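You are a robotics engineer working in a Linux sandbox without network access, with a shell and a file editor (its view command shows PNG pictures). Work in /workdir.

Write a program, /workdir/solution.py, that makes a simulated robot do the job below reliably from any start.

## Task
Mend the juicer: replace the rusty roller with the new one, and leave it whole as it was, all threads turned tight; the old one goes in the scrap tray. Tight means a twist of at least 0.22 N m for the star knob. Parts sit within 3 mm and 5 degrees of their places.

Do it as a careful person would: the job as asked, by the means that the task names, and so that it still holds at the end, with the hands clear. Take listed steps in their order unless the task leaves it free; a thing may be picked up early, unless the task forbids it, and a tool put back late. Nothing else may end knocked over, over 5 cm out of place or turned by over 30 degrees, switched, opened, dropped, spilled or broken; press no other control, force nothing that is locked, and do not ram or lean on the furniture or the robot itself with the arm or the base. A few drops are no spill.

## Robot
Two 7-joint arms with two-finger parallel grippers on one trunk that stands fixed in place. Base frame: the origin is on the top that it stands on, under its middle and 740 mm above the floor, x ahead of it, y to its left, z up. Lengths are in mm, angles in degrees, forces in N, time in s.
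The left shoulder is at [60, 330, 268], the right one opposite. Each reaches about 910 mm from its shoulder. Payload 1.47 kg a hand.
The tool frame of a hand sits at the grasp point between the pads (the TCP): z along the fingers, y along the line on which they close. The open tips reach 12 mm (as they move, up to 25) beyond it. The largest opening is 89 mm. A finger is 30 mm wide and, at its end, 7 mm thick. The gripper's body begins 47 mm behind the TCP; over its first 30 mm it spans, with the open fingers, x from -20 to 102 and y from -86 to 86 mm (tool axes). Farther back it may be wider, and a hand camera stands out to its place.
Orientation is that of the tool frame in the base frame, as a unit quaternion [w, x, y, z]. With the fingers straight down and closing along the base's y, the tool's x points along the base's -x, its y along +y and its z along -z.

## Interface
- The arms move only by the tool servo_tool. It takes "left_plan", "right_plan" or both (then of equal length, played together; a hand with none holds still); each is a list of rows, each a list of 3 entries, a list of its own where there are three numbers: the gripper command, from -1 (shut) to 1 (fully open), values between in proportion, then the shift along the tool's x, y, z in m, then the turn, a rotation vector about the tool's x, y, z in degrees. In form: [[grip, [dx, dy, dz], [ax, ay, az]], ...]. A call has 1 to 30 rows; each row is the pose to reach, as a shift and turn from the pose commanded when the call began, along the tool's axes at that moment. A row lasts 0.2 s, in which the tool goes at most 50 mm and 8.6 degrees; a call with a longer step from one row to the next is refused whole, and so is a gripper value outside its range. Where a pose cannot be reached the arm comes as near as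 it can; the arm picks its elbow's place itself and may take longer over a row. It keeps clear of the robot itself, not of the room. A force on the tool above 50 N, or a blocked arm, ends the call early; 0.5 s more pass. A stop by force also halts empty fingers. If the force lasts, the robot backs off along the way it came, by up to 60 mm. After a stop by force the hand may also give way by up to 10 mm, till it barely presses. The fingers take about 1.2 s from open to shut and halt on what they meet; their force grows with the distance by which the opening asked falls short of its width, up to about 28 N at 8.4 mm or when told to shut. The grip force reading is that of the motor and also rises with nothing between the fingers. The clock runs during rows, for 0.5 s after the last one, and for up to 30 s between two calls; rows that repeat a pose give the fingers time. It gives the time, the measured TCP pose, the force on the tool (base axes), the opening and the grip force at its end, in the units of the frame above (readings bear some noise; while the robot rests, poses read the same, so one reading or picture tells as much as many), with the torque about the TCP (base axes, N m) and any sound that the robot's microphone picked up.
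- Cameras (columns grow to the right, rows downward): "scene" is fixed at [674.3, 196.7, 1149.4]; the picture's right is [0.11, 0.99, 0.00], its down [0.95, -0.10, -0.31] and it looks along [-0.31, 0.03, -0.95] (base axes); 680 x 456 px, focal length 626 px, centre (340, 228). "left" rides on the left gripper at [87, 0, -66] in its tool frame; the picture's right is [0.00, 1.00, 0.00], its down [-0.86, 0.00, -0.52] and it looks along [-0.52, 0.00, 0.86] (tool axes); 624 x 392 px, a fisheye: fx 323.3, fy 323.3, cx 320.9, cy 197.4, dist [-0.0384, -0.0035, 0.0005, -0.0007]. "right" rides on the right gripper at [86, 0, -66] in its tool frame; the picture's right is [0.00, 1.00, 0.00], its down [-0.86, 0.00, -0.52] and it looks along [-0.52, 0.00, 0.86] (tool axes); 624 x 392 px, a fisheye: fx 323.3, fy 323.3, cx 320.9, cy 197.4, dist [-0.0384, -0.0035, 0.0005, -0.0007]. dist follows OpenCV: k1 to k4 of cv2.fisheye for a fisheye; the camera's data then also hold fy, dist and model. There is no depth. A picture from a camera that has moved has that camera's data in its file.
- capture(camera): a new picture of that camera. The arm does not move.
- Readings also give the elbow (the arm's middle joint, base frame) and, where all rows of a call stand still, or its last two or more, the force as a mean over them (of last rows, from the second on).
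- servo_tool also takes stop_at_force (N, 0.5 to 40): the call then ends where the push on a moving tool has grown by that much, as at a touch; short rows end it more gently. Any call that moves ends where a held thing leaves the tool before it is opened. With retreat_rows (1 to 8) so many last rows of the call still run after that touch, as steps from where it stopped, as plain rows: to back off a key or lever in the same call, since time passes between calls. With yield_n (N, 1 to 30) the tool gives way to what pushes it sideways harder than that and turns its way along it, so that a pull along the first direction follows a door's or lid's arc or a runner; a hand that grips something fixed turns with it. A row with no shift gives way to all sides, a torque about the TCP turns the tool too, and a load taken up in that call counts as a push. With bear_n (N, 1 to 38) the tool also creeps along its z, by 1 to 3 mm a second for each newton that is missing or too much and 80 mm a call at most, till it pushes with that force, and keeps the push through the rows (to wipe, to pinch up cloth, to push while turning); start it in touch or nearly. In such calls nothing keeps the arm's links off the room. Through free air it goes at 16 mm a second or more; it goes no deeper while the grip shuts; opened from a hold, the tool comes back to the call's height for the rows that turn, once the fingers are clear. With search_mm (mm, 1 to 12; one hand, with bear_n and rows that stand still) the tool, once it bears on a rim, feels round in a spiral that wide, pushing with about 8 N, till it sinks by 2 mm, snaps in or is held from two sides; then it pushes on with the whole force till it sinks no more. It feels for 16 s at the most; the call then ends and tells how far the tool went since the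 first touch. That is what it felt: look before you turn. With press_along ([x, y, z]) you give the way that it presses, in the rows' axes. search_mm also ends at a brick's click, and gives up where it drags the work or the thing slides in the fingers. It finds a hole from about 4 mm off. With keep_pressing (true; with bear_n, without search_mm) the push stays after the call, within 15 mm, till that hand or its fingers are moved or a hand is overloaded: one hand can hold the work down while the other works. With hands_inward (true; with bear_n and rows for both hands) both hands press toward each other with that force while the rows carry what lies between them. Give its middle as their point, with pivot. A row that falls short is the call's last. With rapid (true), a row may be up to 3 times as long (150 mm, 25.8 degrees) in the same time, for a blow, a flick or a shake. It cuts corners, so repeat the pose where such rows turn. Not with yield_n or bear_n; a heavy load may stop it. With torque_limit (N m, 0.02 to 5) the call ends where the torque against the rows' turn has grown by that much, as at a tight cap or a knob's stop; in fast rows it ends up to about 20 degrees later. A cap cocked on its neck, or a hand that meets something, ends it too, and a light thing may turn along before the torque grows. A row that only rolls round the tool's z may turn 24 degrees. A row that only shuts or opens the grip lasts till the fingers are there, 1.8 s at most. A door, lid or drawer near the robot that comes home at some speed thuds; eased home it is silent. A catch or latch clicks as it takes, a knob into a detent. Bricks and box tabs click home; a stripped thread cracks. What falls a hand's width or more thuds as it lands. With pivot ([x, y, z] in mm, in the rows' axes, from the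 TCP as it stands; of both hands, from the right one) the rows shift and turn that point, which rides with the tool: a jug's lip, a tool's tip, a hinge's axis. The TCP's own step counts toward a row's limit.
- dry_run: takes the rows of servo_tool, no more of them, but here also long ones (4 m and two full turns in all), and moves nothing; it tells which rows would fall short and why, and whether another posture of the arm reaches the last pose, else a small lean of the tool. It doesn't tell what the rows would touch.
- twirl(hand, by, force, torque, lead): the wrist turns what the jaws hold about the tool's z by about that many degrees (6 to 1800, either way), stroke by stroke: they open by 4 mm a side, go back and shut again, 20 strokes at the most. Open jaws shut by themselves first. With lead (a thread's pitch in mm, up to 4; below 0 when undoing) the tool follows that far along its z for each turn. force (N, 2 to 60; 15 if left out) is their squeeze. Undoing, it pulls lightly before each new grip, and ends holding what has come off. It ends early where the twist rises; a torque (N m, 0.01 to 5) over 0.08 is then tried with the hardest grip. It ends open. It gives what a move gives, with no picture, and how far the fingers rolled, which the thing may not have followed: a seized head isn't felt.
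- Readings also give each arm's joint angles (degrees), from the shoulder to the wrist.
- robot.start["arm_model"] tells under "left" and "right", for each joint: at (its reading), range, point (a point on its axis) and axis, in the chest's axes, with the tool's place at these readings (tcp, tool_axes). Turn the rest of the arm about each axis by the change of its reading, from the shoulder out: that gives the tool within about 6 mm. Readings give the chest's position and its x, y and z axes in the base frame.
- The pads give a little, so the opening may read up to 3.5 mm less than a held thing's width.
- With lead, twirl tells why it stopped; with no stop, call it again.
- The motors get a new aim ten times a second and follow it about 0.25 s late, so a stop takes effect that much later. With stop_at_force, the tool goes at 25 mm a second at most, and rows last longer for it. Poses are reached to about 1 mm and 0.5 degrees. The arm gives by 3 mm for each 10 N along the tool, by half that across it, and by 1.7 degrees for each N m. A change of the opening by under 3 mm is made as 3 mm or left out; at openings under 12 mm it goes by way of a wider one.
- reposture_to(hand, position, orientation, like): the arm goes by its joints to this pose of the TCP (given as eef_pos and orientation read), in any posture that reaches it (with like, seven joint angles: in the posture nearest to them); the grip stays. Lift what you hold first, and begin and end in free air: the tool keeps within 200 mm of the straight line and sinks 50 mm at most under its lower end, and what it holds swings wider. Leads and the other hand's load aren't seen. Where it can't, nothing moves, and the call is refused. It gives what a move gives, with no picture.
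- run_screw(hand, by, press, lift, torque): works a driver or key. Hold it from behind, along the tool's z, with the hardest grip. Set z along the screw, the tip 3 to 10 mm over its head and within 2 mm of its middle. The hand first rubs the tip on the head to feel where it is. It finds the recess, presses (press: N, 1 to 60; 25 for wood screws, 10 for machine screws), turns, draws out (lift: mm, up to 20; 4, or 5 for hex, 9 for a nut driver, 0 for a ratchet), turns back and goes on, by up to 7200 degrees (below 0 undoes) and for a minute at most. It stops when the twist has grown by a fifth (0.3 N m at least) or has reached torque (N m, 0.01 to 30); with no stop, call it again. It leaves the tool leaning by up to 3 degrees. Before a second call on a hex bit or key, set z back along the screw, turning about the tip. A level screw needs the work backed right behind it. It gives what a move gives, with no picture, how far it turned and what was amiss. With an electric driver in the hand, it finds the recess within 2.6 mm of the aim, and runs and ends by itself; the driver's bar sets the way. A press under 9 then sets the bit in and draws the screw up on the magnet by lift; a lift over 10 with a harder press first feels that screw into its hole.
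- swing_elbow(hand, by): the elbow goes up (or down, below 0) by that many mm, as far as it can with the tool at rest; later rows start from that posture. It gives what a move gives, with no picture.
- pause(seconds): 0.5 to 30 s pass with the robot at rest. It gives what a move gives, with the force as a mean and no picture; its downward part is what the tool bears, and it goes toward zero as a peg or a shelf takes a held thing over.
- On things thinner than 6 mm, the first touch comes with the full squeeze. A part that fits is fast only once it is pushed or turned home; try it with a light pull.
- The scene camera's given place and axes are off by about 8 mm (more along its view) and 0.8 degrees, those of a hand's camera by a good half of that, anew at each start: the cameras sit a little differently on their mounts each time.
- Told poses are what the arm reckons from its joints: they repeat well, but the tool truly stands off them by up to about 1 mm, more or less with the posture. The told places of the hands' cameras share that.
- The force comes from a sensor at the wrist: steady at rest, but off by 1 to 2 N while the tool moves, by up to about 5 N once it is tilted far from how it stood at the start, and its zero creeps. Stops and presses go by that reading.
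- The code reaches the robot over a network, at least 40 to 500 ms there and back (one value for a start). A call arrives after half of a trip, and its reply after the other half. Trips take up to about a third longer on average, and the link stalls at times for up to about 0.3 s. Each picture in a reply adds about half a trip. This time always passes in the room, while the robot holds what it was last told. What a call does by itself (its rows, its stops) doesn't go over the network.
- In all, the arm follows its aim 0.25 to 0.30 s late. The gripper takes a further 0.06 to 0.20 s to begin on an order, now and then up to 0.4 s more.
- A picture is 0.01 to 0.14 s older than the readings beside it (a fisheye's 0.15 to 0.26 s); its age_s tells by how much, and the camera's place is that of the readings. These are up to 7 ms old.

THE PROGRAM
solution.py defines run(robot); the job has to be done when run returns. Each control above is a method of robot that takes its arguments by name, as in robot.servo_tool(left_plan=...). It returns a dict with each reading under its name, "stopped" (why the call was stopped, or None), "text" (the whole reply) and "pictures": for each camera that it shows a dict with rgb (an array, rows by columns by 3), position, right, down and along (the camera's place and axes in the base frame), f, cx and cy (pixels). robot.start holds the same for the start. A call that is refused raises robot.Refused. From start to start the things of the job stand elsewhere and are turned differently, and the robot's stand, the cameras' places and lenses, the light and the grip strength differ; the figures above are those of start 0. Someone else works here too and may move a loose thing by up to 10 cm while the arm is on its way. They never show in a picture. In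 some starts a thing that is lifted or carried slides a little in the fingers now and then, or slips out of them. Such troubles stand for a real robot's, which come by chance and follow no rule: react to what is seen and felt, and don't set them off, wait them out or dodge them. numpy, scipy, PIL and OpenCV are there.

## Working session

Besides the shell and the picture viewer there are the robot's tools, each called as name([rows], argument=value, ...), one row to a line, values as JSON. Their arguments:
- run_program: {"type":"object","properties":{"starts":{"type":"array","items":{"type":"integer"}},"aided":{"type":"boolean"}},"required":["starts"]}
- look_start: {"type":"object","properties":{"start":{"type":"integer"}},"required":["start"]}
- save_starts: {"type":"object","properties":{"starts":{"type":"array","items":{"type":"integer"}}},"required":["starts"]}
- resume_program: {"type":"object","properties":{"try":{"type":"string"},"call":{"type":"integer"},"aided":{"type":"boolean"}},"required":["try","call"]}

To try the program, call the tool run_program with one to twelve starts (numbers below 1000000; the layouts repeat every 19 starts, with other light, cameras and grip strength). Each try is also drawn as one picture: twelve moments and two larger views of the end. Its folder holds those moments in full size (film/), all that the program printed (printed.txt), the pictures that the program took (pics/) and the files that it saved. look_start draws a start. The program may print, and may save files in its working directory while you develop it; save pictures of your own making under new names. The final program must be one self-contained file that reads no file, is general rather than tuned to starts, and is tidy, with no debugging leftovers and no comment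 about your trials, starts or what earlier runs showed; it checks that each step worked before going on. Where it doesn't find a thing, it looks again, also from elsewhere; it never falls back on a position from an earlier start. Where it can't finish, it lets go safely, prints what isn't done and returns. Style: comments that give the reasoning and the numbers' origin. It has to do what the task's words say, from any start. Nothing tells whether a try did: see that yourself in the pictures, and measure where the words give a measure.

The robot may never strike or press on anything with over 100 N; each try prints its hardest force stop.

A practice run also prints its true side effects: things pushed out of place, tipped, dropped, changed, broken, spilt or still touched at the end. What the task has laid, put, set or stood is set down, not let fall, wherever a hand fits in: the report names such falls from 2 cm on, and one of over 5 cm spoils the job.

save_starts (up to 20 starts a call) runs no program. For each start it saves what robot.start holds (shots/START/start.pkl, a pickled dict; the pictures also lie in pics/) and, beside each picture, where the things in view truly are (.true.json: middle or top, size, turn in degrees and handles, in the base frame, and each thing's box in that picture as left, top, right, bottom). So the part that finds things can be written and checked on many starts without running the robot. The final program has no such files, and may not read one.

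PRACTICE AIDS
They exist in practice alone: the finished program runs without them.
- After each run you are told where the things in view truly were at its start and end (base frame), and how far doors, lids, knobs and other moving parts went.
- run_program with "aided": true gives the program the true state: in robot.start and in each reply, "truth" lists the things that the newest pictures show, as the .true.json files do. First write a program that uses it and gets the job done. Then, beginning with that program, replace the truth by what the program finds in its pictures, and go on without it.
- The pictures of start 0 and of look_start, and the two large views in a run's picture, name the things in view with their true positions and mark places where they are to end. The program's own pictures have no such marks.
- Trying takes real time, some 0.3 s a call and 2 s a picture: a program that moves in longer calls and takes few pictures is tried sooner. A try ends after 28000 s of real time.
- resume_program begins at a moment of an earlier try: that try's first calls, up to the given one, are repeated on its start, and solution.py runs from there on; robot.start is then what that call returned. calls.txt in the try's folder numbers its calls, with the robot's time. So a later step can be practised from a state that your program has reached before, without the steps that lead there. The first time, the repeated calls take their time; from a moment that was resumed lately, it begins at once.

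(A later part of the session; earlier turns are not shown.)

View /workdir/tmp/m0.png

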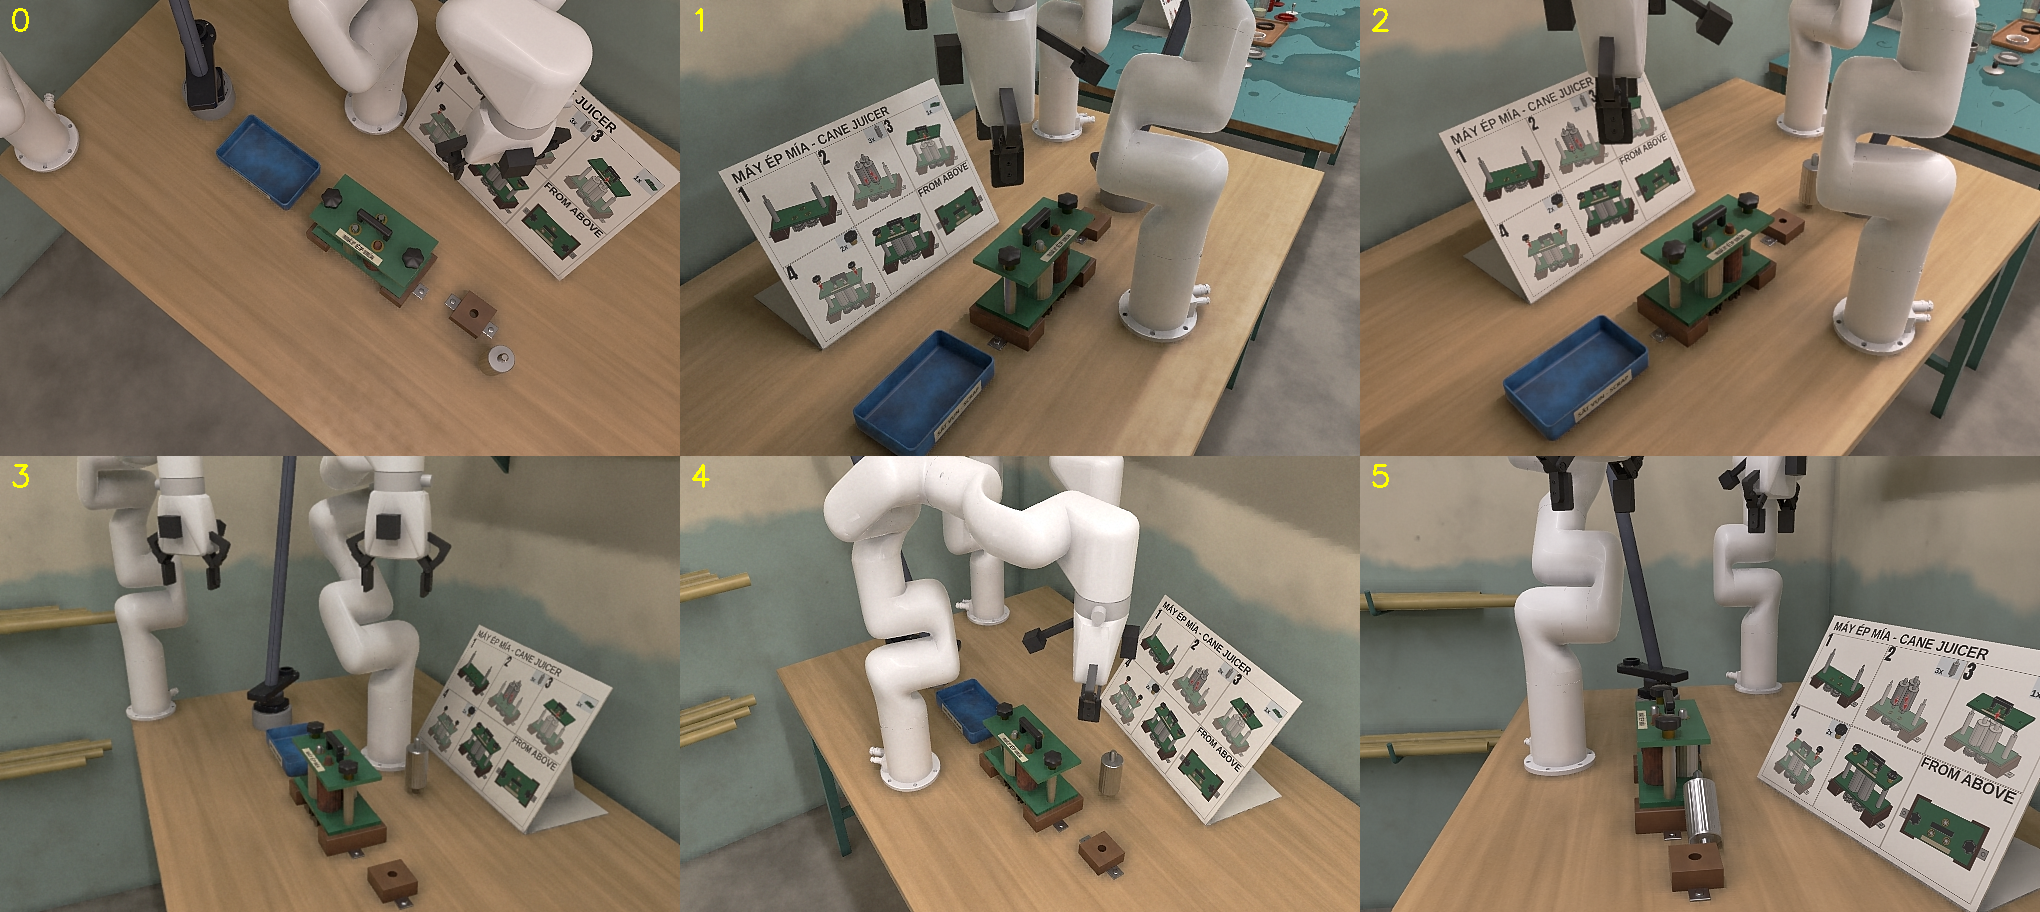

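View /workdir/tmp/m1.png

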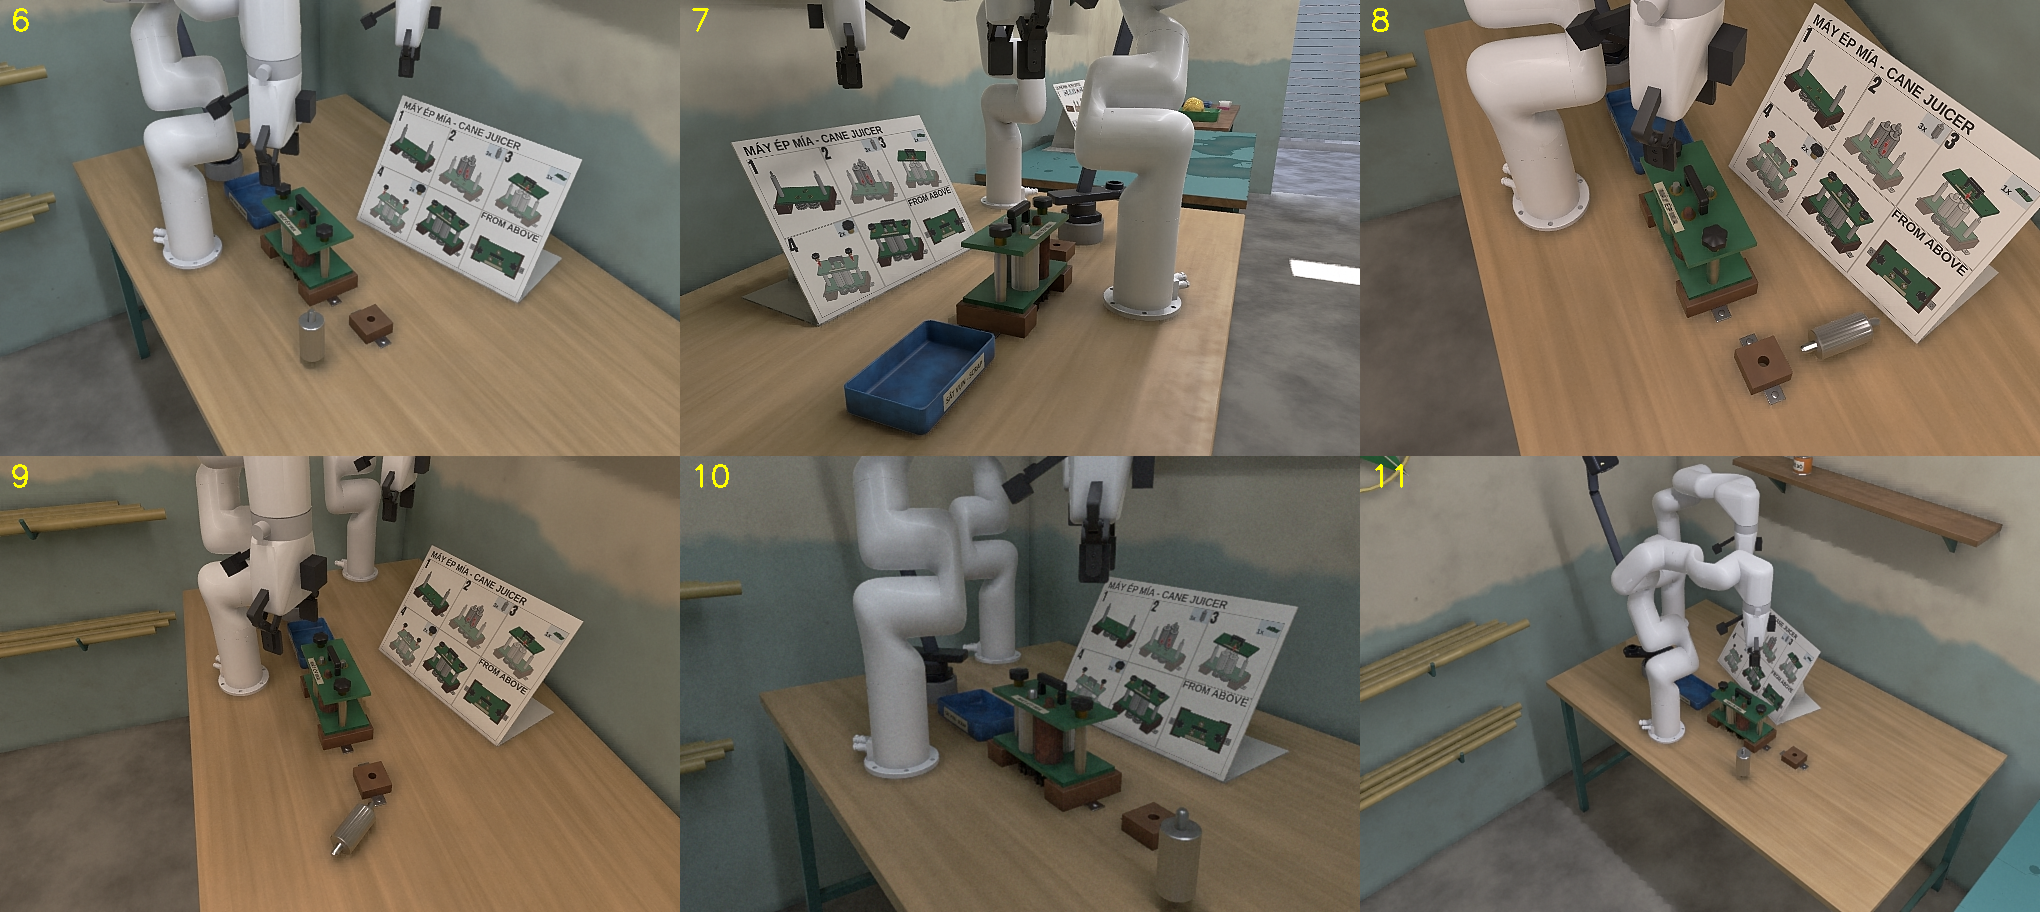

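View /workdir/tmp/m2.png

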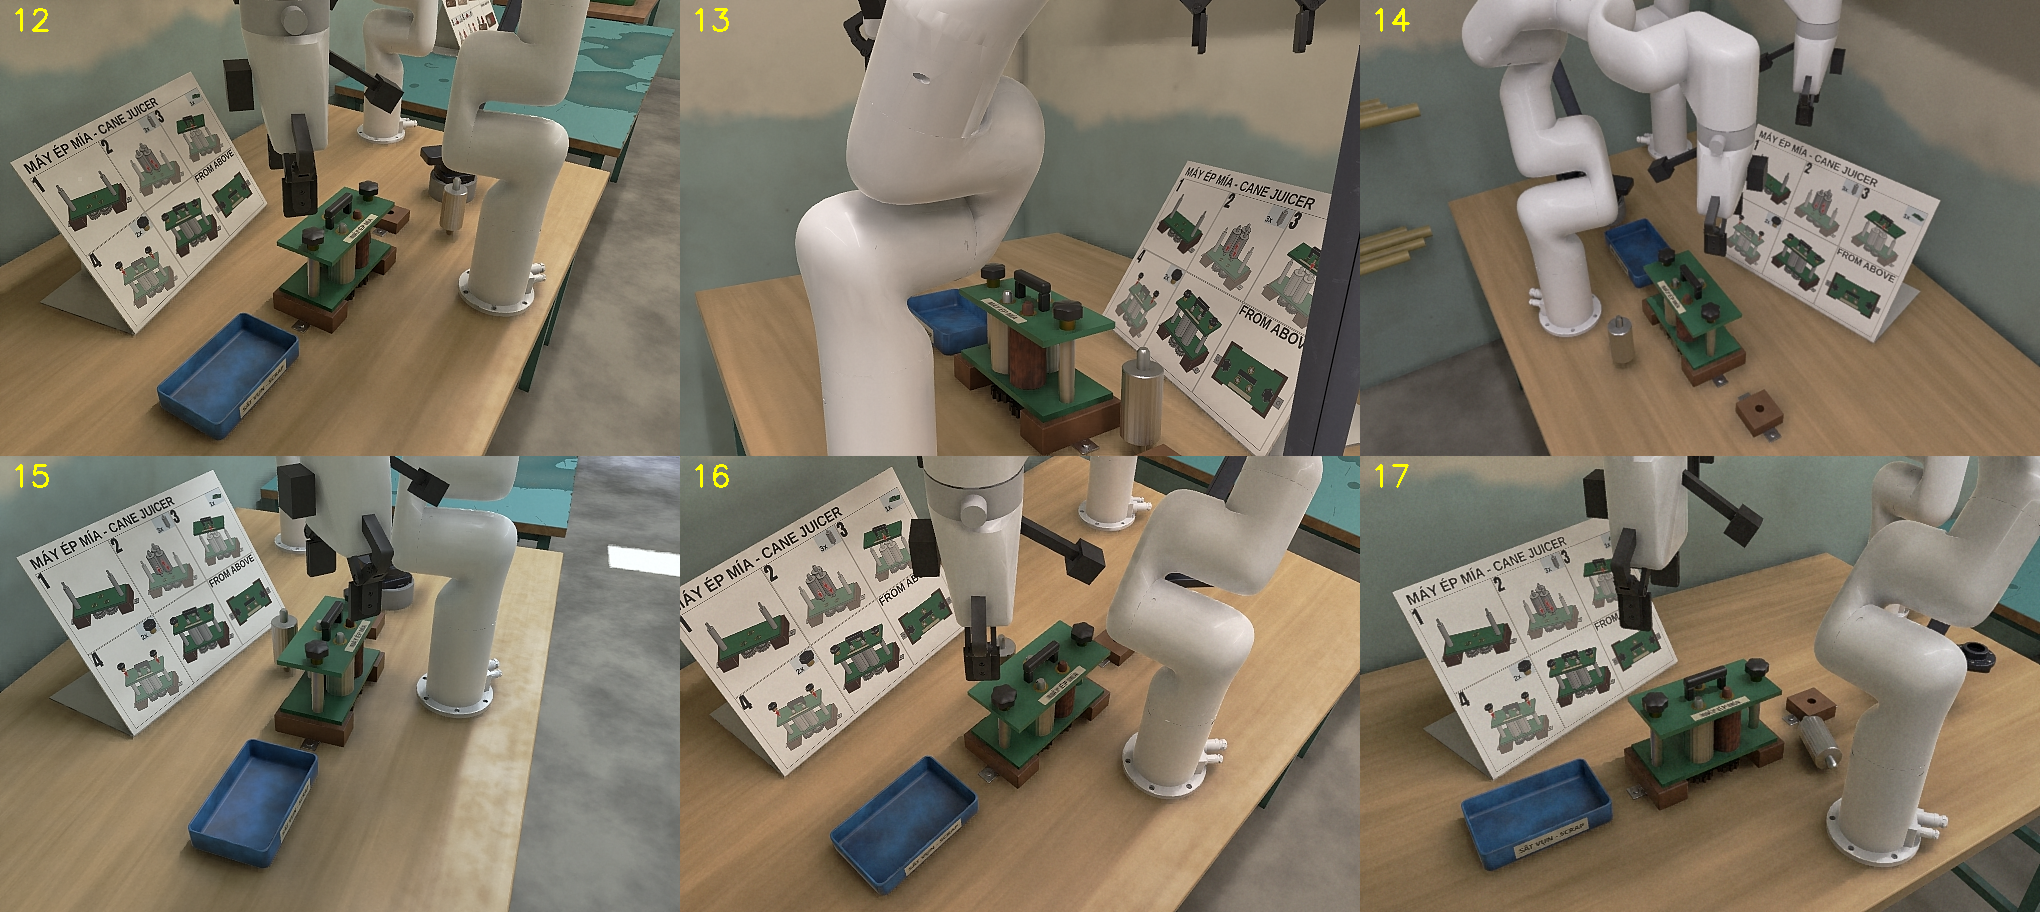

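```bash
cd /workdir; cat > tmp/z.py <<'E'
import pickle, numpy as np, cv2, json
S=[pickle.load(open(f'shots/{i}/start.pkl','rb')) for i in range(19)]
def crop(i,c,box,k):
    im=S[i]['pictures'][c]['rgb'][box[1]:box[3],box[0]:box[2],::-1]
    return cv2.resize(im,None,fx=k,fy=k,interpolation=cv2.INTER_CUBIC)
cv2.imwrite('tmp/a.png',crop(13,'scene',(220,150,680,456),4))
cv2.imwrite('tmp/b.png',crop(5,'scene',(240,150,680,456),4))
for i in range(19):
    t=json.load(open(f'shots/{i}/pics/000_scene.true.json'))['things']
    print(i,[x for x in t if x['name']=='roller' and x['centre'][2]<80])
ims=[]
for i in range(19):
    c='left' if S[i]['left_eef_pos'][1]>200 else 'right'
    im=S[i]['pictures'][c]['rgb'][:,:,::-1].copy()
    cv2.putText(im,str(i),(10,30),0,1,(0,255,255),2)
    ims.append(im)
cv2.imwrite('tmp/h0.png',np.vstack([np.hstack(ims[k:k+3]) for k in (1,4,7)]))
cv2.imwrite('tmp/h1.png',np.vstack([np.hstack(ims[k:k+3]) for k in (10,13,16)]))
E
python3 tmp/z.py
```

```text
0 [{'name': 'roller', 'centre': [591.0, 459.0, 62.0], 'size': [44.0, 44.0, 124.0], 'yaw': 37.0, 'tilt': 0, 'foot_top_z': [0.0, 124.0], 'box': [478, 345, 515, 376]}]
1 [{'name': 'roller', 'centre': [-17.0, 216.0, 62.0], 'size': [44.0, 44.0, 124.0], 'yaw': -91.0, 'tilt': 0, 'foot_top_z': [0.0, 124.0]}]
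2 [{'name': 'roller', 'centre': [105.0, 10.0, 62.0], 'size': [44.0, 44.0, 124.0], 'yaw': 22.0, 'tilt': 0, 'foot_top_z': [0.0, 124.0], 'box': [438, 153, 459, 209]}]
3 [{'name': 'roller', 'centre': [178.0, 429.0, 62.0], 'size': [44.0, 44.0, 124.0], 'yaw': -94.0, 'tilt': 0, 'foot_top_z': [0.0, 124.0], 'box': [405, 281, 429, 338]}]
4 [{'name': 'roller', 'centre': [478.0, -310.0, 62.0], 'size': [44.0, 44.0, 124.0], 'yaw': -65.0, 'tilt': 0, 'foot_top_z': [0.0, 124.0], 'box': [418, 293, 444, 341]}]
5 [{'name': 'roller', 'centre': [435.0, -395.0, 41.0], 'size': [44.0, 44.0, 124.0], 'yaw': -27.0, 'tilt': 53, 'foot_top_z': [-17.0, 99.0], 'box': [323, 314, 362, 388]}]
6 [{'name': 'roller', 'centre': [396.0, -570.0, 62.0], 'size': [44.0, 44.0, 124.0], 'yaw': -64.0, 'tilt': 0, 'foot_top_z': [0.0, 124.0], 'box': [298, 309, 325, 363]}]
7 [{'name': 'roller', 'centre': [184.0, 5.0, 22.0], 'size': [44.0, 44.0, 124.0], 'yaw': -139.0, 'tilt': 90, 'foot_top_z': [-9.0, 52.0]}]
8 [{'name': 'roller', 'centre': [567.0, -385.0, 22.0], 'size': [44.0, 44.0, 124.0], 'yaw': 135.0, 'tilt': 90, 'foot_top_z': [-4.0, 47.0], 'box': [439, 312, 520, 360]}]
9 [{'name': 'roller', 'centre': [499.0, -583.0, 22.0], 'size': [44.0, 44.0, 124.0], 'yaw': 173.0, 'tilt': 90, 'foot_top_z': [-9.0, 52.0], 'box': [330, 346, 376, 401]}]
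10 [{'name': 'roller', 'centre': [505.0, -612.0, 62.0], 'size': [44.0, 44.0, 124.0], 'yaw': 166.0, 'tilt': 0, 'foot_top_z': [0.0, 124.0], 'box': [475, 351, 522, 453]}]
11 [{'name': 'roller', 'centre': [309.0, -538.0, 62.0], 'size': [44.0, 44.0, 124.0], 'yaw': -86.0, 'tilt': 0, 'foot_top_z': [0.0, 124.0], 'box': [376, 291, 391, 321]}]
12 [{'name': 'roller', 'centre': [67.0, 148.0, 62.0], 'size': [44.0, 44.0, 124.0], 'yaw': 141.0, 'tilt': 0, 'foot_top_z': [0.0, 124.0], 'box': [439, 177, 468, 235]}]
13 [{'name': 'roller', 'centre': [229.0, 110.0, 62.0], 'size': [44.0, 44.0, 124.0], 'yaw': -74.0, 'tilt': 0, 'foot_top_z': [0.0, 124.0], 'box': [439, 347, 484, 455]}]
14 [{'name': 'roller', 'centre': [210.0, -416.0, 62.0], 'size': [44.0, 44.0, 124.0], 'yaw': -98.0, 'tilt': 0, 'foot_top_z': [0.0, 124.0], 'box': [247, 315, 275, 364]}]
15 [{'name': 'roller', 'centre': [285.0, 146.0, 62.0], 'size': [44.0, 44.0, 124.0], 'yaw': 71.0, 'tilt': 0, 'foot_top_z': [0.0, 124.0], 'box': [271, 152, 298, 216]}]
16 [{'name': 'roller', 'centre': [301.0, 171.0, 62.0], 'size': [44.0, 44.0, 124.0], 'yaw': -180.0, 'tilt': 0, 'foot_top_z': [0.0, 124.0], 'box': [310, 178, 336, 210]}]
17 [{'name': 'roller', 'centre': [147.0, 185.0, 22.0], 'size': [44.0, 44.0, 124.0], 'yaw': 26.0, 'tilt': 90, 'foot_top_z': [-9.0, 52.0], 'box': [438, 260, 482, 315]}]
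18 [{'name': 'roller', 'centre': [177.0, 363.0, 62.0], 'size': [44.0, 44.0, 124.0], 'yaw': 72.0, 'tilt': 0, 'foot_top_z': [0.0, 124.0], 'box': [385, 284, 418, 347]}]
```

View /workdir/tmp/a.png

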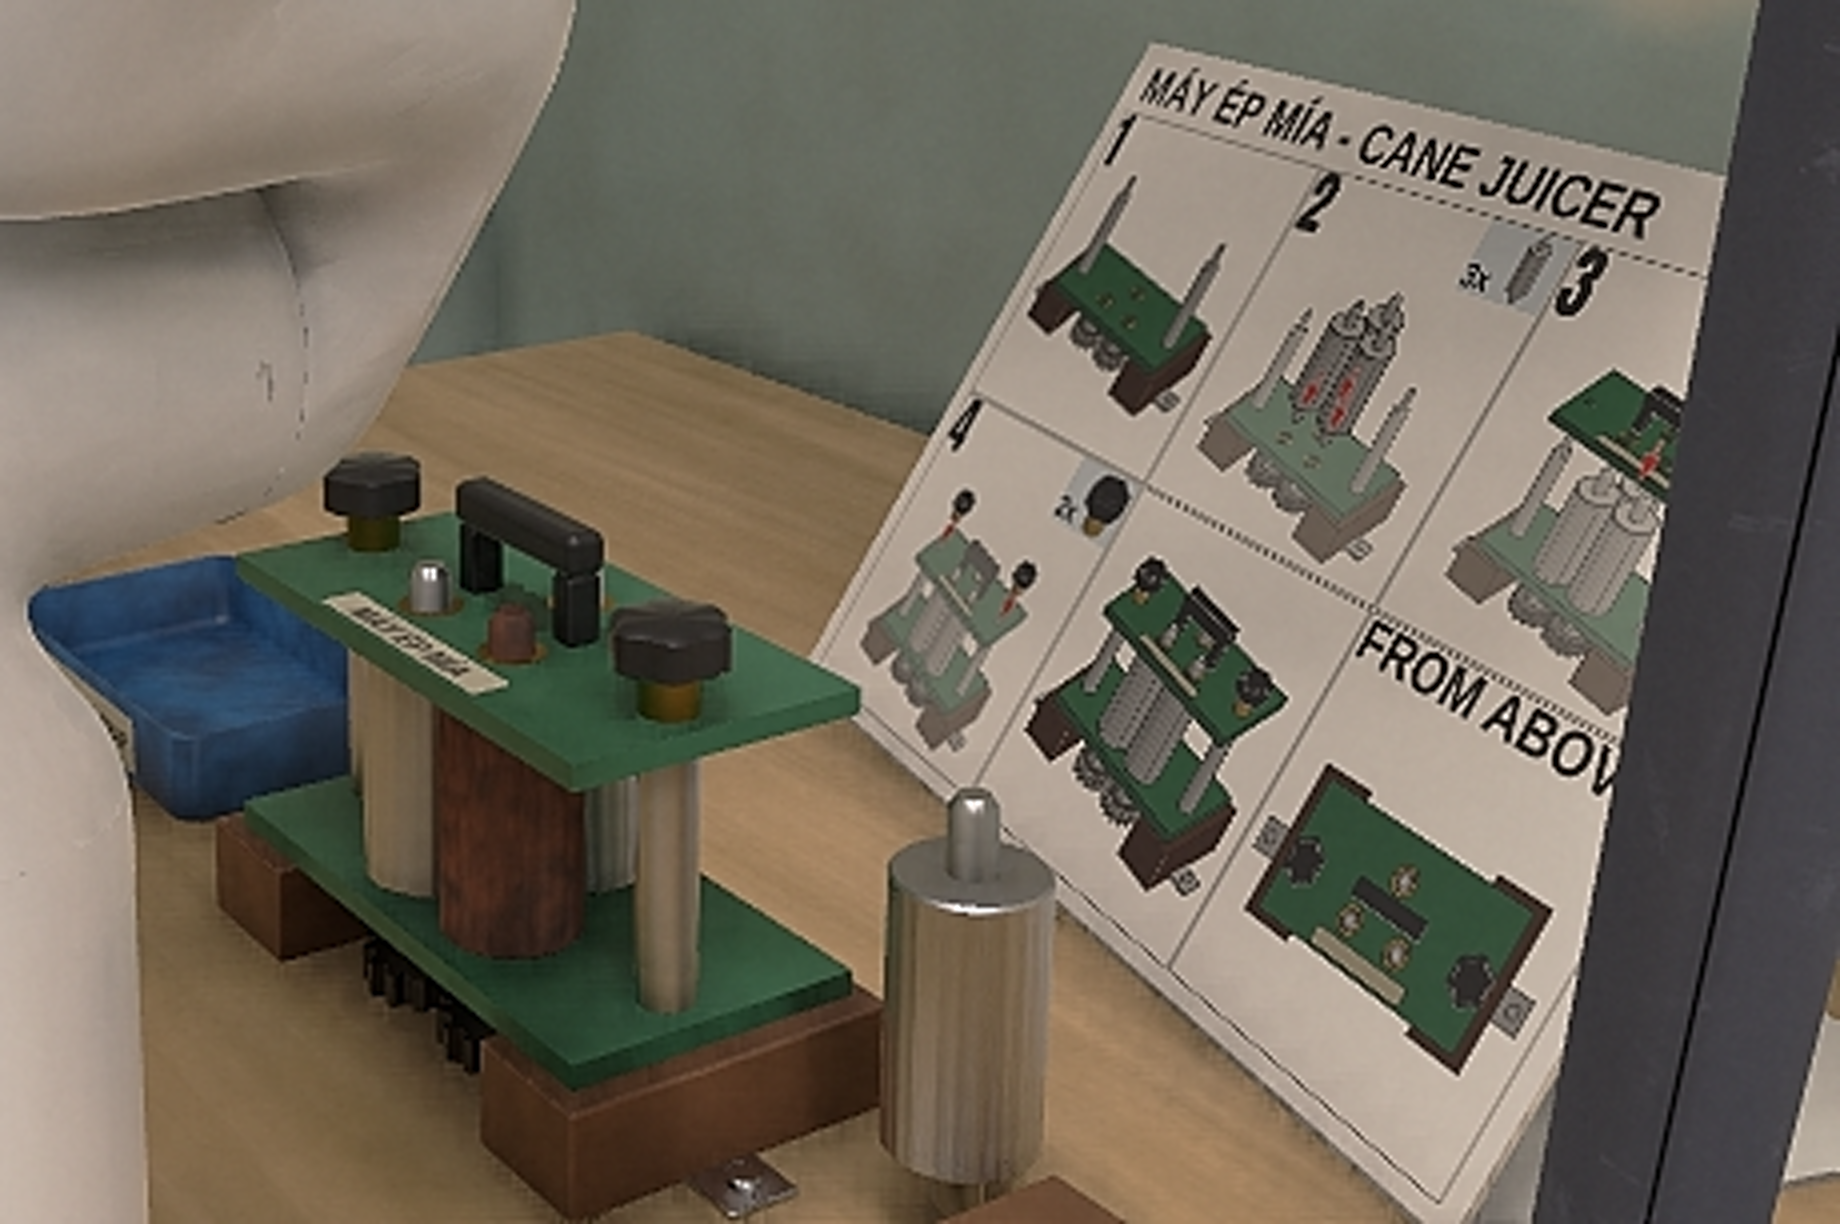

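View /workdir/tmp/b.png

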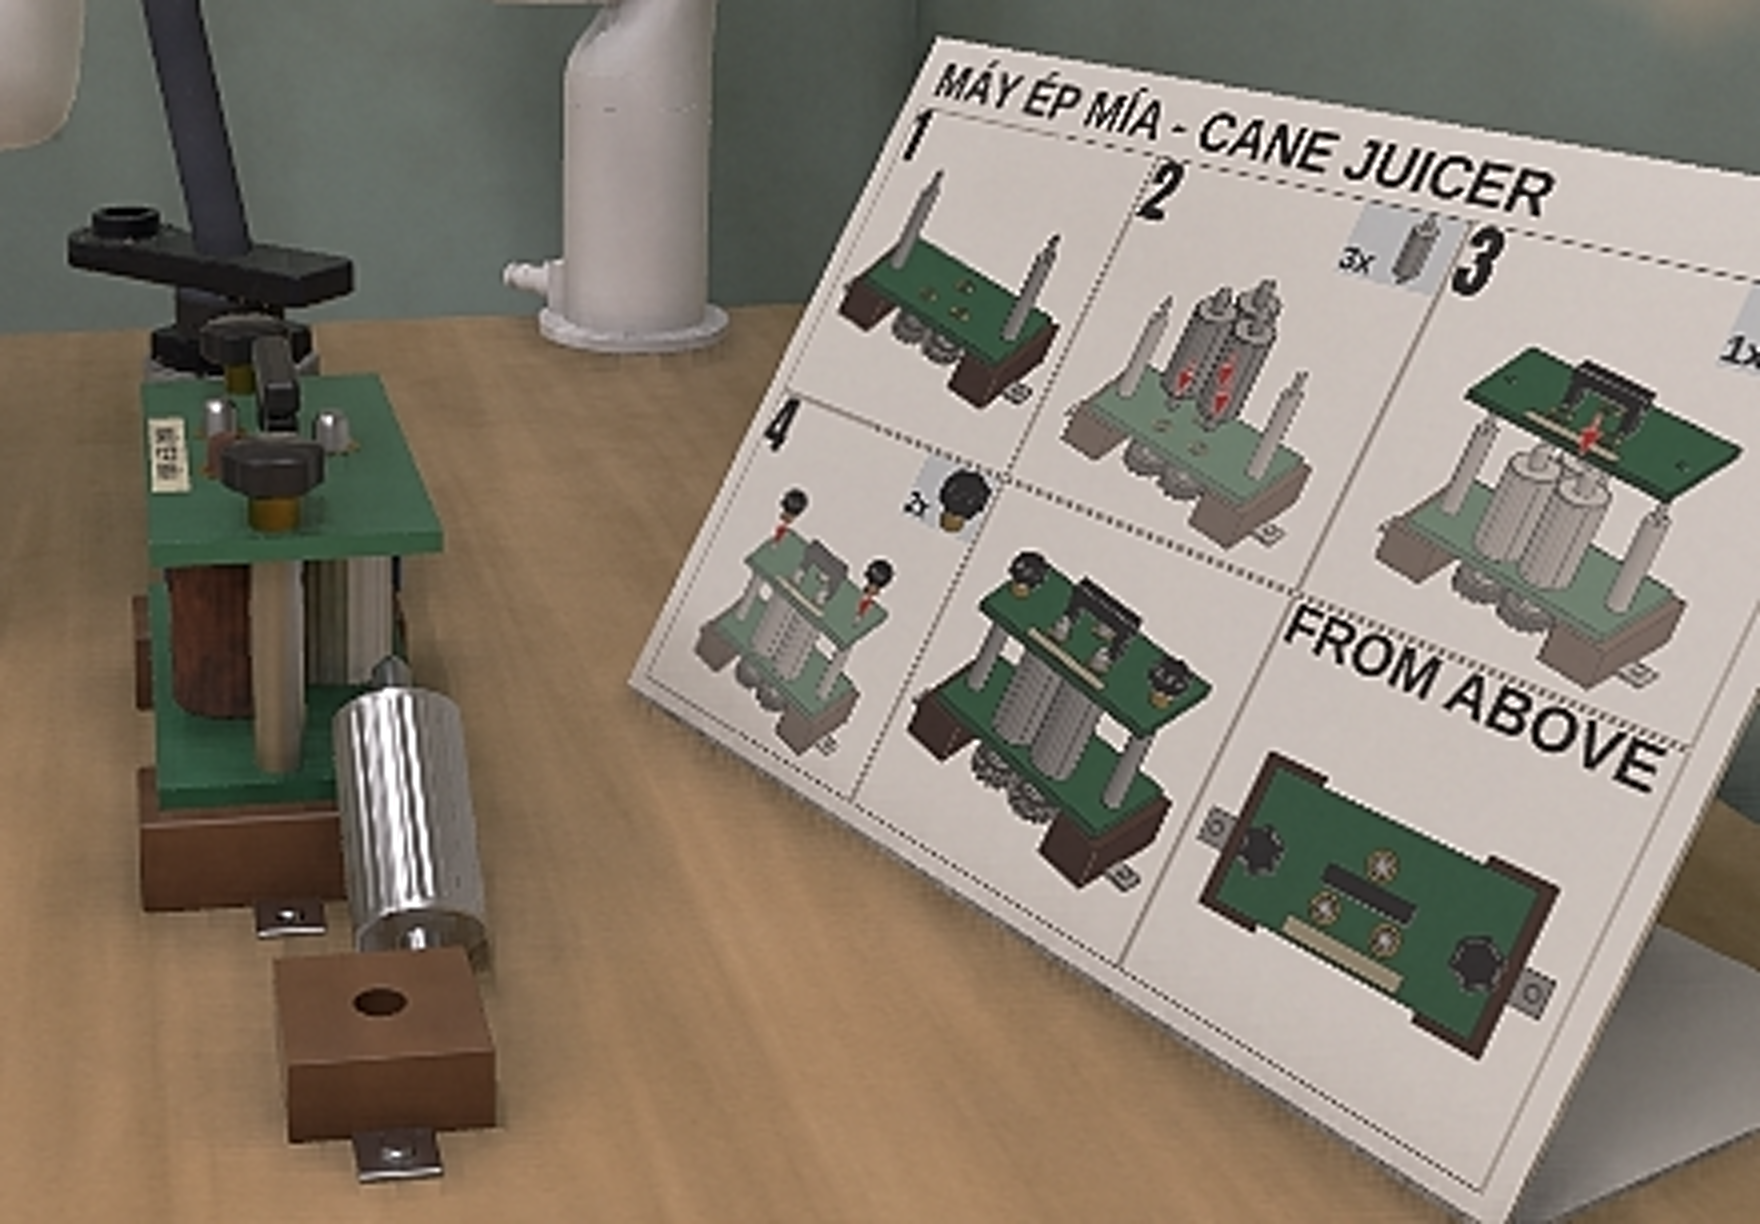

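View /workdir/tmp/h0.png

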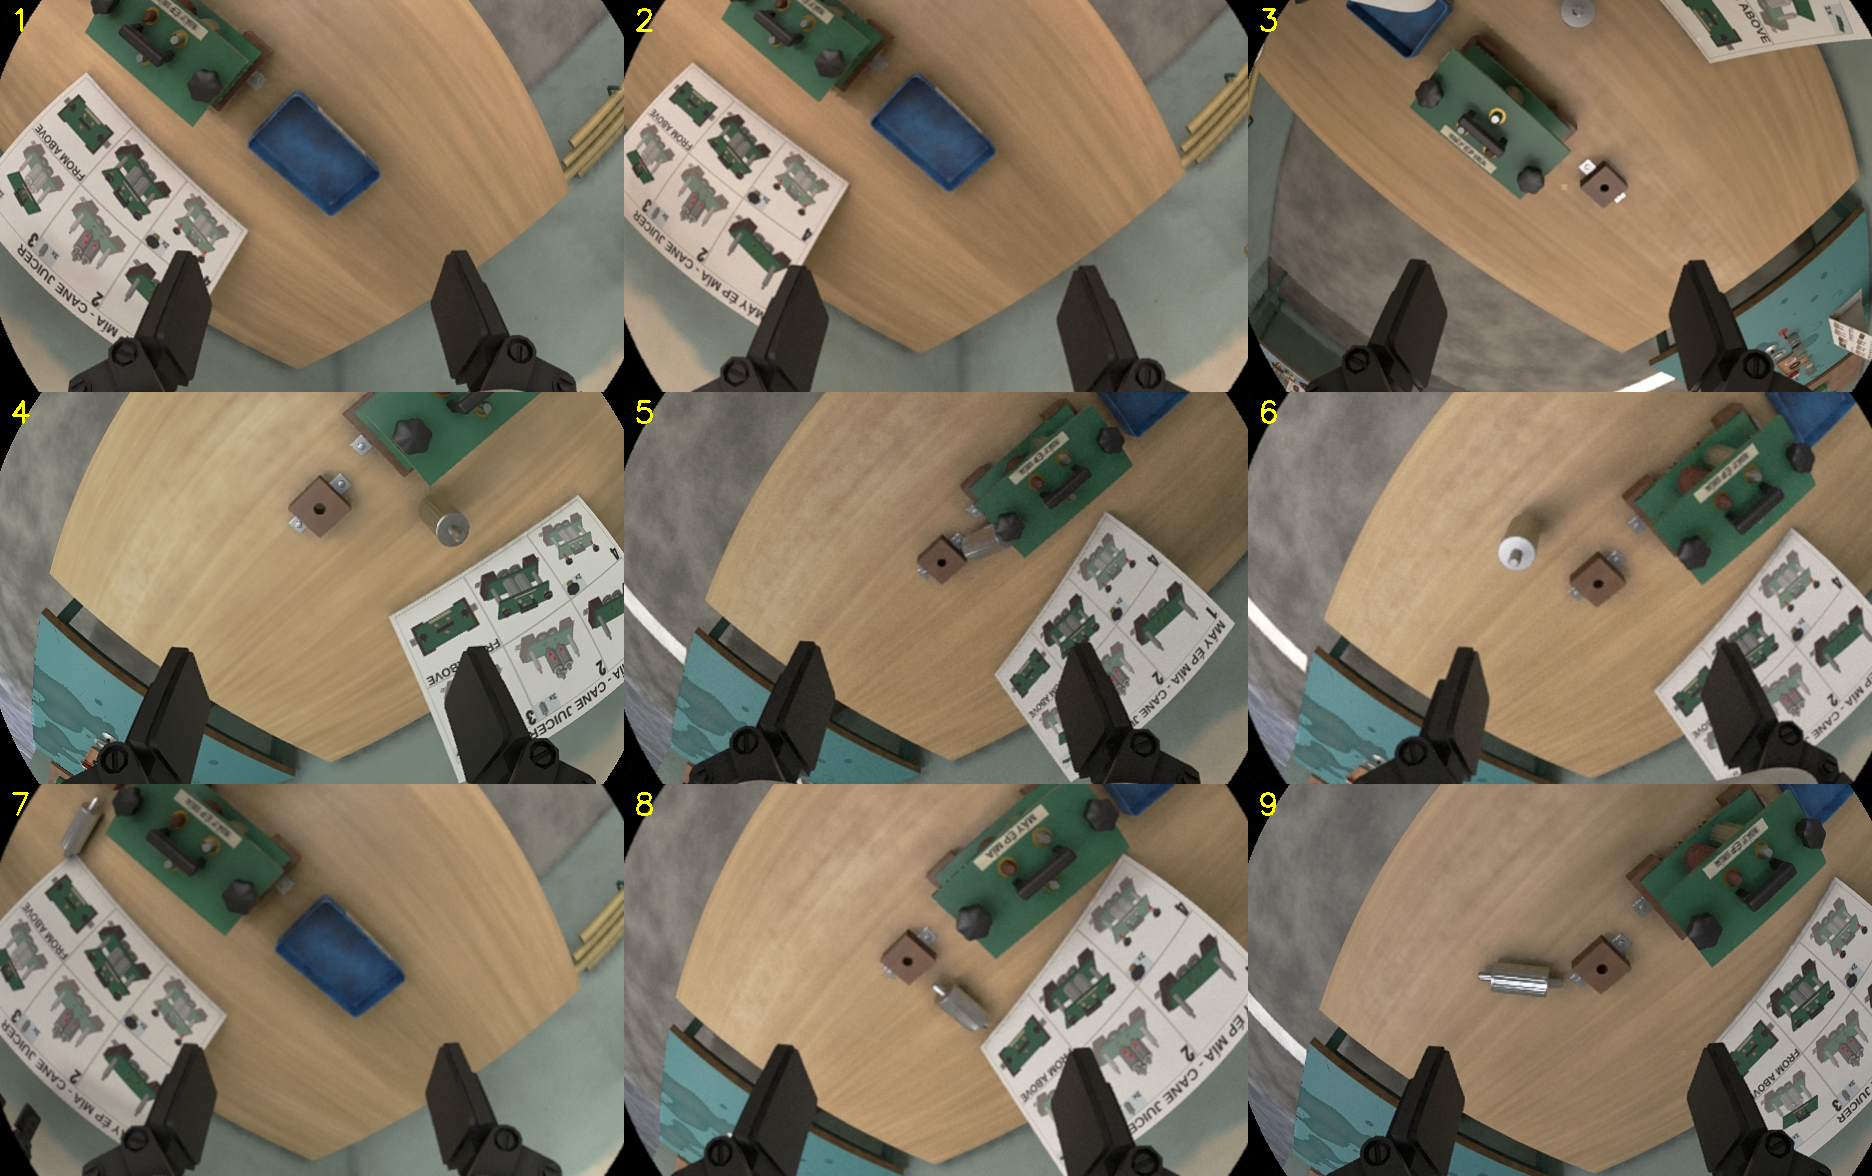

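```bash
cd /workdir; mkdir -p dev; cat > dev/xlib.py <<'E'
import numpy as np, pickle, time
from scipy.spatial.transform import Rotation as Rot
np.set_printoptions(precision=2, suppress=True, linewidth=160)
def rz(d): return Rot.from_euler('z', d, degrees=True).as_matrix()
def down(yaw):
    """tool x along heading yaw, z down"""
    c,s=np.cos(np.radians(yaw)),np.sin(np.radians(yaw))
    return np.array([[c,s,0],[s,-c,0],[0,0,-1.]])
class X:
    def __init__(s, robot, hand):
        s.r=robot; s.h=hand; s.last=robot.start; s.g=1.0; s.log=[]; s.truth=robot.start.get('truth')
    def note(s, rep, tag=''):
        if s.h+'_eef_pos' in rep: s.last=rep
        if rep.get('truth'): s.truth=rep['truth']
        h=s.h; L=s.last
        print(f"{tag:14s} t={L['t']:.1f} p={L[h+'_eef_pos']} yaw={s.yaw():.1f} F={L[h+'_ft_force']} T={L[h+'_wrist_torque']} op={L[h+'_opening']} gf={L[h+'_grasp_force']} q={L[h+'_joint angles']} stop={rep.get('stopped')} pics={list(rep.get('pictures',{}))}")
        return rep
    def p(s): return np.array(s.last[s.h+'_eef_pos'],float)
    def R(s):
        w,x,y,z=s.last[s.h+'_orientation']; return Rot.from_quat([x,y,z,w]).as_matrix()
    def yaw(s):
        R=s.R(); return np.degrees(np.arctan2(R[1,0],R[0,0]))
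    def rows(s, rows, tag='rows', **k):
        return s.note(s.r.servo_tool(**{s.h+'_plan':rows}, **k), tag)
    def go(s, p, R=None, step=40, astep=8, tag='go', **k):
        while True:
            p0,R0=s.p(),s.R()
            d=R0.T@(np.array(p,float)-p0)
            rv=np.zeros(3) if R is None else Rot.from_matrix(R0.T@R).as_rotvec(degrees=True)
            n=max(1,int(np.ceil(max(np.linalg.norm(d)/step,np.linalg.norm(rv)/astep))))
            rows=[[s.g,list(d*i/n/1000),list(rv*i/n)] for i in range(1,min(n,30)+1)]
            rep=s.rows(rows,tag,**k)
            if n<=30 or rep['stopped']: return rep
    def grip(s, mm):
        s.g=float(np.clip(mm/89*2-1,-1,1))
        return s.rows([[s.g,[0,0,0],[0,0,0]]],'grip')
    def shot(s, name, cam=None):
        cam=cam or s.h
        rep=s.r.capture(camera=cam)
        if rep.get('truth'): s.truth=rep['truth']
        s.log.append(dict(name=name,cam=cam,pic=rep['pictures'][cam],read={k:v for k,v in s.last.items() if k not in('pictures','arm_model')},truth=rep.get('truth')))
        pickle.dump(s.log,open('shots.pkl','wb'))
        return rep
    def find(s,name,truth=None):
        t=truth or s.truth
        if isinstance(t,dict): t=t['things']
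        return [x for x in t if x['name']==name]
E
cat > dev/e1.py <<'E'
def run(robot):
    S=robot.start
    print(type(S['truth']), S['truth'])
    hand='left' if S['left_eef_pos'][1]>200 else 'right'
    x=X(robot,hand)
    T=S['truth']
    kn=[np.array(k['centre']) for k in x.find('star knob',T)]
    c=(kn[0]+kn[1])/2
    t0=time.time()
    x.go([c[0],c[1],330],down(100)); print(time.time()-t0)
    print(x.last['text'])
    for yaw in (45,-45,-135+10):
        x.go(x.p(),down(yaw+45))
        x.go([c[0],c[1],260],down(yaw)); x.go([c[0],c[1],260],down(yaw))
        t0=time.time(); r=x.shot(f'top{yaw}'); print(time.time()-t0); print(r['text'], r.keys())
    x.go(x.p(),down(-45))
    k=kn[1]
    x.go([k[0],k[1],200],down(-45)); x.grip(60); x.shot('knob')
    x.go([k[0],k[1],156],down(-45),step=15); x.shot('knob2')
    x.grip(0); x.shot('knob3')
    for i in range(3):
        t0=time.time()
        r=x.note(robot.twirl(hand=hand,by=-720,lead=-1.25,force=30,torque=1.0),'twirl'); print(time.time()-t0); print(r['text'])
        x.shot(f'tw{i}')
        if r[hand+'_grasp_force']>5: break
    x.shot('s','scene')
E
cat dev/xlib.py dev/e1.py > solution.py
```

```text
(no output)
```

run_program(starts=[4], aided=true)

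```text
start 4: the program ran to its end; ended at 210 s after 28 calls; force stops 0; side effects: cane knob is still touched; picture: runs/002_start4/film.png
truly, at the start (base frame, mm): roller middle [285.0, -318.0, 82.0], turned -45.0 degrees; roller middle [478.0, -310.0, 62.0], turned -65.0 degrees; roller middle [330.0, -306.0, 82.0], turned -45.0 degrees; green cheek plate middle [316.0, -321.0, 145.0], turned -45.0 degrees; star knob middle [252.0, -266.0, 145.0], turned -45.0 degrees; star knob middle [370.0, -385.0, 145.0], turned -45.0 degrees; rusty roller middle [318.0, -352.0, 82.0], turned -45.0 degrees; cane scrap top [141.0, -127.0, 4.0], turned -45.0 degrees; leaflet middle [625.0, -125.0, 133.0], turned -54.0 degrees; scrap tray middle [141.0, -127.0, 18.0], turned -45.0 degrees
truly, at the end (base frame, mm): roller middle [285.0, -318.0, 82.0], turned -45.0 degrees; roller middle [478.0, -310.0, 62.0], turned -65.0 degrees; roller middle [330.0, -306.0, 82.0], turned -45.0 degrees; green cheek plate middle [316.0, -321.0, 145.0], turned -45.0 degrees; star knob middle [252.0, -266.0, 145.0], turned -45.0 degrees; star knob middle [370.0, -385.0, 157.0], turned -43.0 degrees; rusty roller middle [318.0, -352.0, 82.0], turned -45.0 degrees; cane scrap top [141.0, -127.0, 4.0], turned -45.0 degrees; leaflet middle [625.0, -125.0, 133.0], turned -54.0 degrees; scrap tray middle [141.0, -127.0, 18.0], turned -45.0 degrees
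: [370.3, -384.6, 159.3]
right_orientation: [0.006, 0.383, 0.924, -0.002]
right_ft_force: [0.0, 0.0, -0.1]
right_mean force: [0.14, -0.02, 0.0]
right_wrist_torque: [-0.01, 0.0, 0.0]
right_opening: 50.4
right_grasp_force: 0.0
right_joint angles: [28.9, -32.6, -37.8, 153.0, -24.1, 55.6, -125.3]
right_elbow: [-32.0, -417.9, 536.9]
chest position: [-0.0, 0.0, 268.0]
chest axes: [[1.0, 0.0, 0.0], [0.0, 1.0, 0.0], [0.0, 0.0, 1.0]]
fingers rolled: -720.0
strokes: 5
twirl          t=147.6 p=[370.0, -384.2, 161.5] yaw=135.4 F=[0.0, 0.1, -0.1] T=[-0.01, 0.02, 0.0] op=50.4 gf=0.0 q=[32.6, -34.5, -41.3, 152.5, -26.2, 57.2, -124.0] stop=None pics=[]
58.18809199333191
t: 147.6
left_eef_pos: [389.1, -43.0, 321.6]
left_orientation: [0.0, 0.0, 1.0, 0.0]
left_ft_force: [0.0, -0.1, 0.2]
left_mean force: [-0.01, -0.01, 0.07]
left_wrist_torque: [0.01, -0.01, 0.0]
left_opening: 88.9
left_grasp_force: 0.0
left_joint angles: [42.9, 3.6, 5.9, 97.4, -0.4, 79.1, -131.2]
left_elbow: [108.1, 278.0, 556.9]
right_eef_pos: [370.0, -384.2, 161.5]
right_orientation: [0.004, 0.379, 0.925, 0.003]
right_ft_force: [0.0, 0.1, -0.1]
right_mean force: [0.0, 0.06, -0.04]
right_wrist_torque: [-0.01, 0.02, 0.0]
right_opening: 50.4
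right_grasp_force: 0.0
right_joint angles: [32.6, -34.5, -41.3, 152.5, -26.2, 57.2, -124.0]
right_elbow: [-34.0, -431.1, 532.0]
chest position: [-0.0, 0.0, 268.0]
chest axes: [[1.0, 0.0, 0.0], [0.0, 1.0, 0.0], [0.0, 0.0, 1.0]]
fingers rolled: -720.0
strokes: 5
twirl          t=208.9 p=[370.3, -385.3, 170.4] yaw=136.0 F=[-0.1, 0.4, -0.2] T=[-0.03, 0.0, -0.02] op=34.1 gf=27.7 q=[30.9, -35.1, -39.9, 151.8, -24.3, 58.2, -126.2] stop=it has come off its thread and is still held pics=[]
51.100188970565796
t: 208.9
left_eef_pos: [389.1, -43.0, 321.6]
left_orientation: [0.0, 0.0, 1.0, 0.0]
left_ft_force: [0.1, -0.1, 0.1]
left_wrist_torque: [0.01, 0.01, -0.01]
left_opening: 88.9
left_grasp_force: 0.1
left_joint angles: [42.8, 3.6, 6.0, 97.4, -0.4, 79.1, -131.2]
left_elbow: [108.1, 278.0, 556.9]
right_eef_pos: [370.3, -385.3, 170.4]
right_orientation: [0.003, 0.375, 0.927, 0.011]
right_ft_force: [-0.1, 0.4, -0.2]
right_wrist_torque: [-0.03, 0.0, -0.02]
right_opening: 34.1
right_grasp_force: 27.7
right_joint angles: [30.9, -35.1, -39.9, 151.8, -24.3, 58.2, -126.2]
right_elbow: [-39.0, -428.0, 531.1]
chest position: [-0.0, 0.0, 268.0]
chest axes: [[1.0, 0.0, 0.0], [0.0, 1.0, 0.0], [0.0, 0.0, 1.0]]
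fingers rolled: -720.0
strokes: 5
stopped: it has come off its thread and is still held
```

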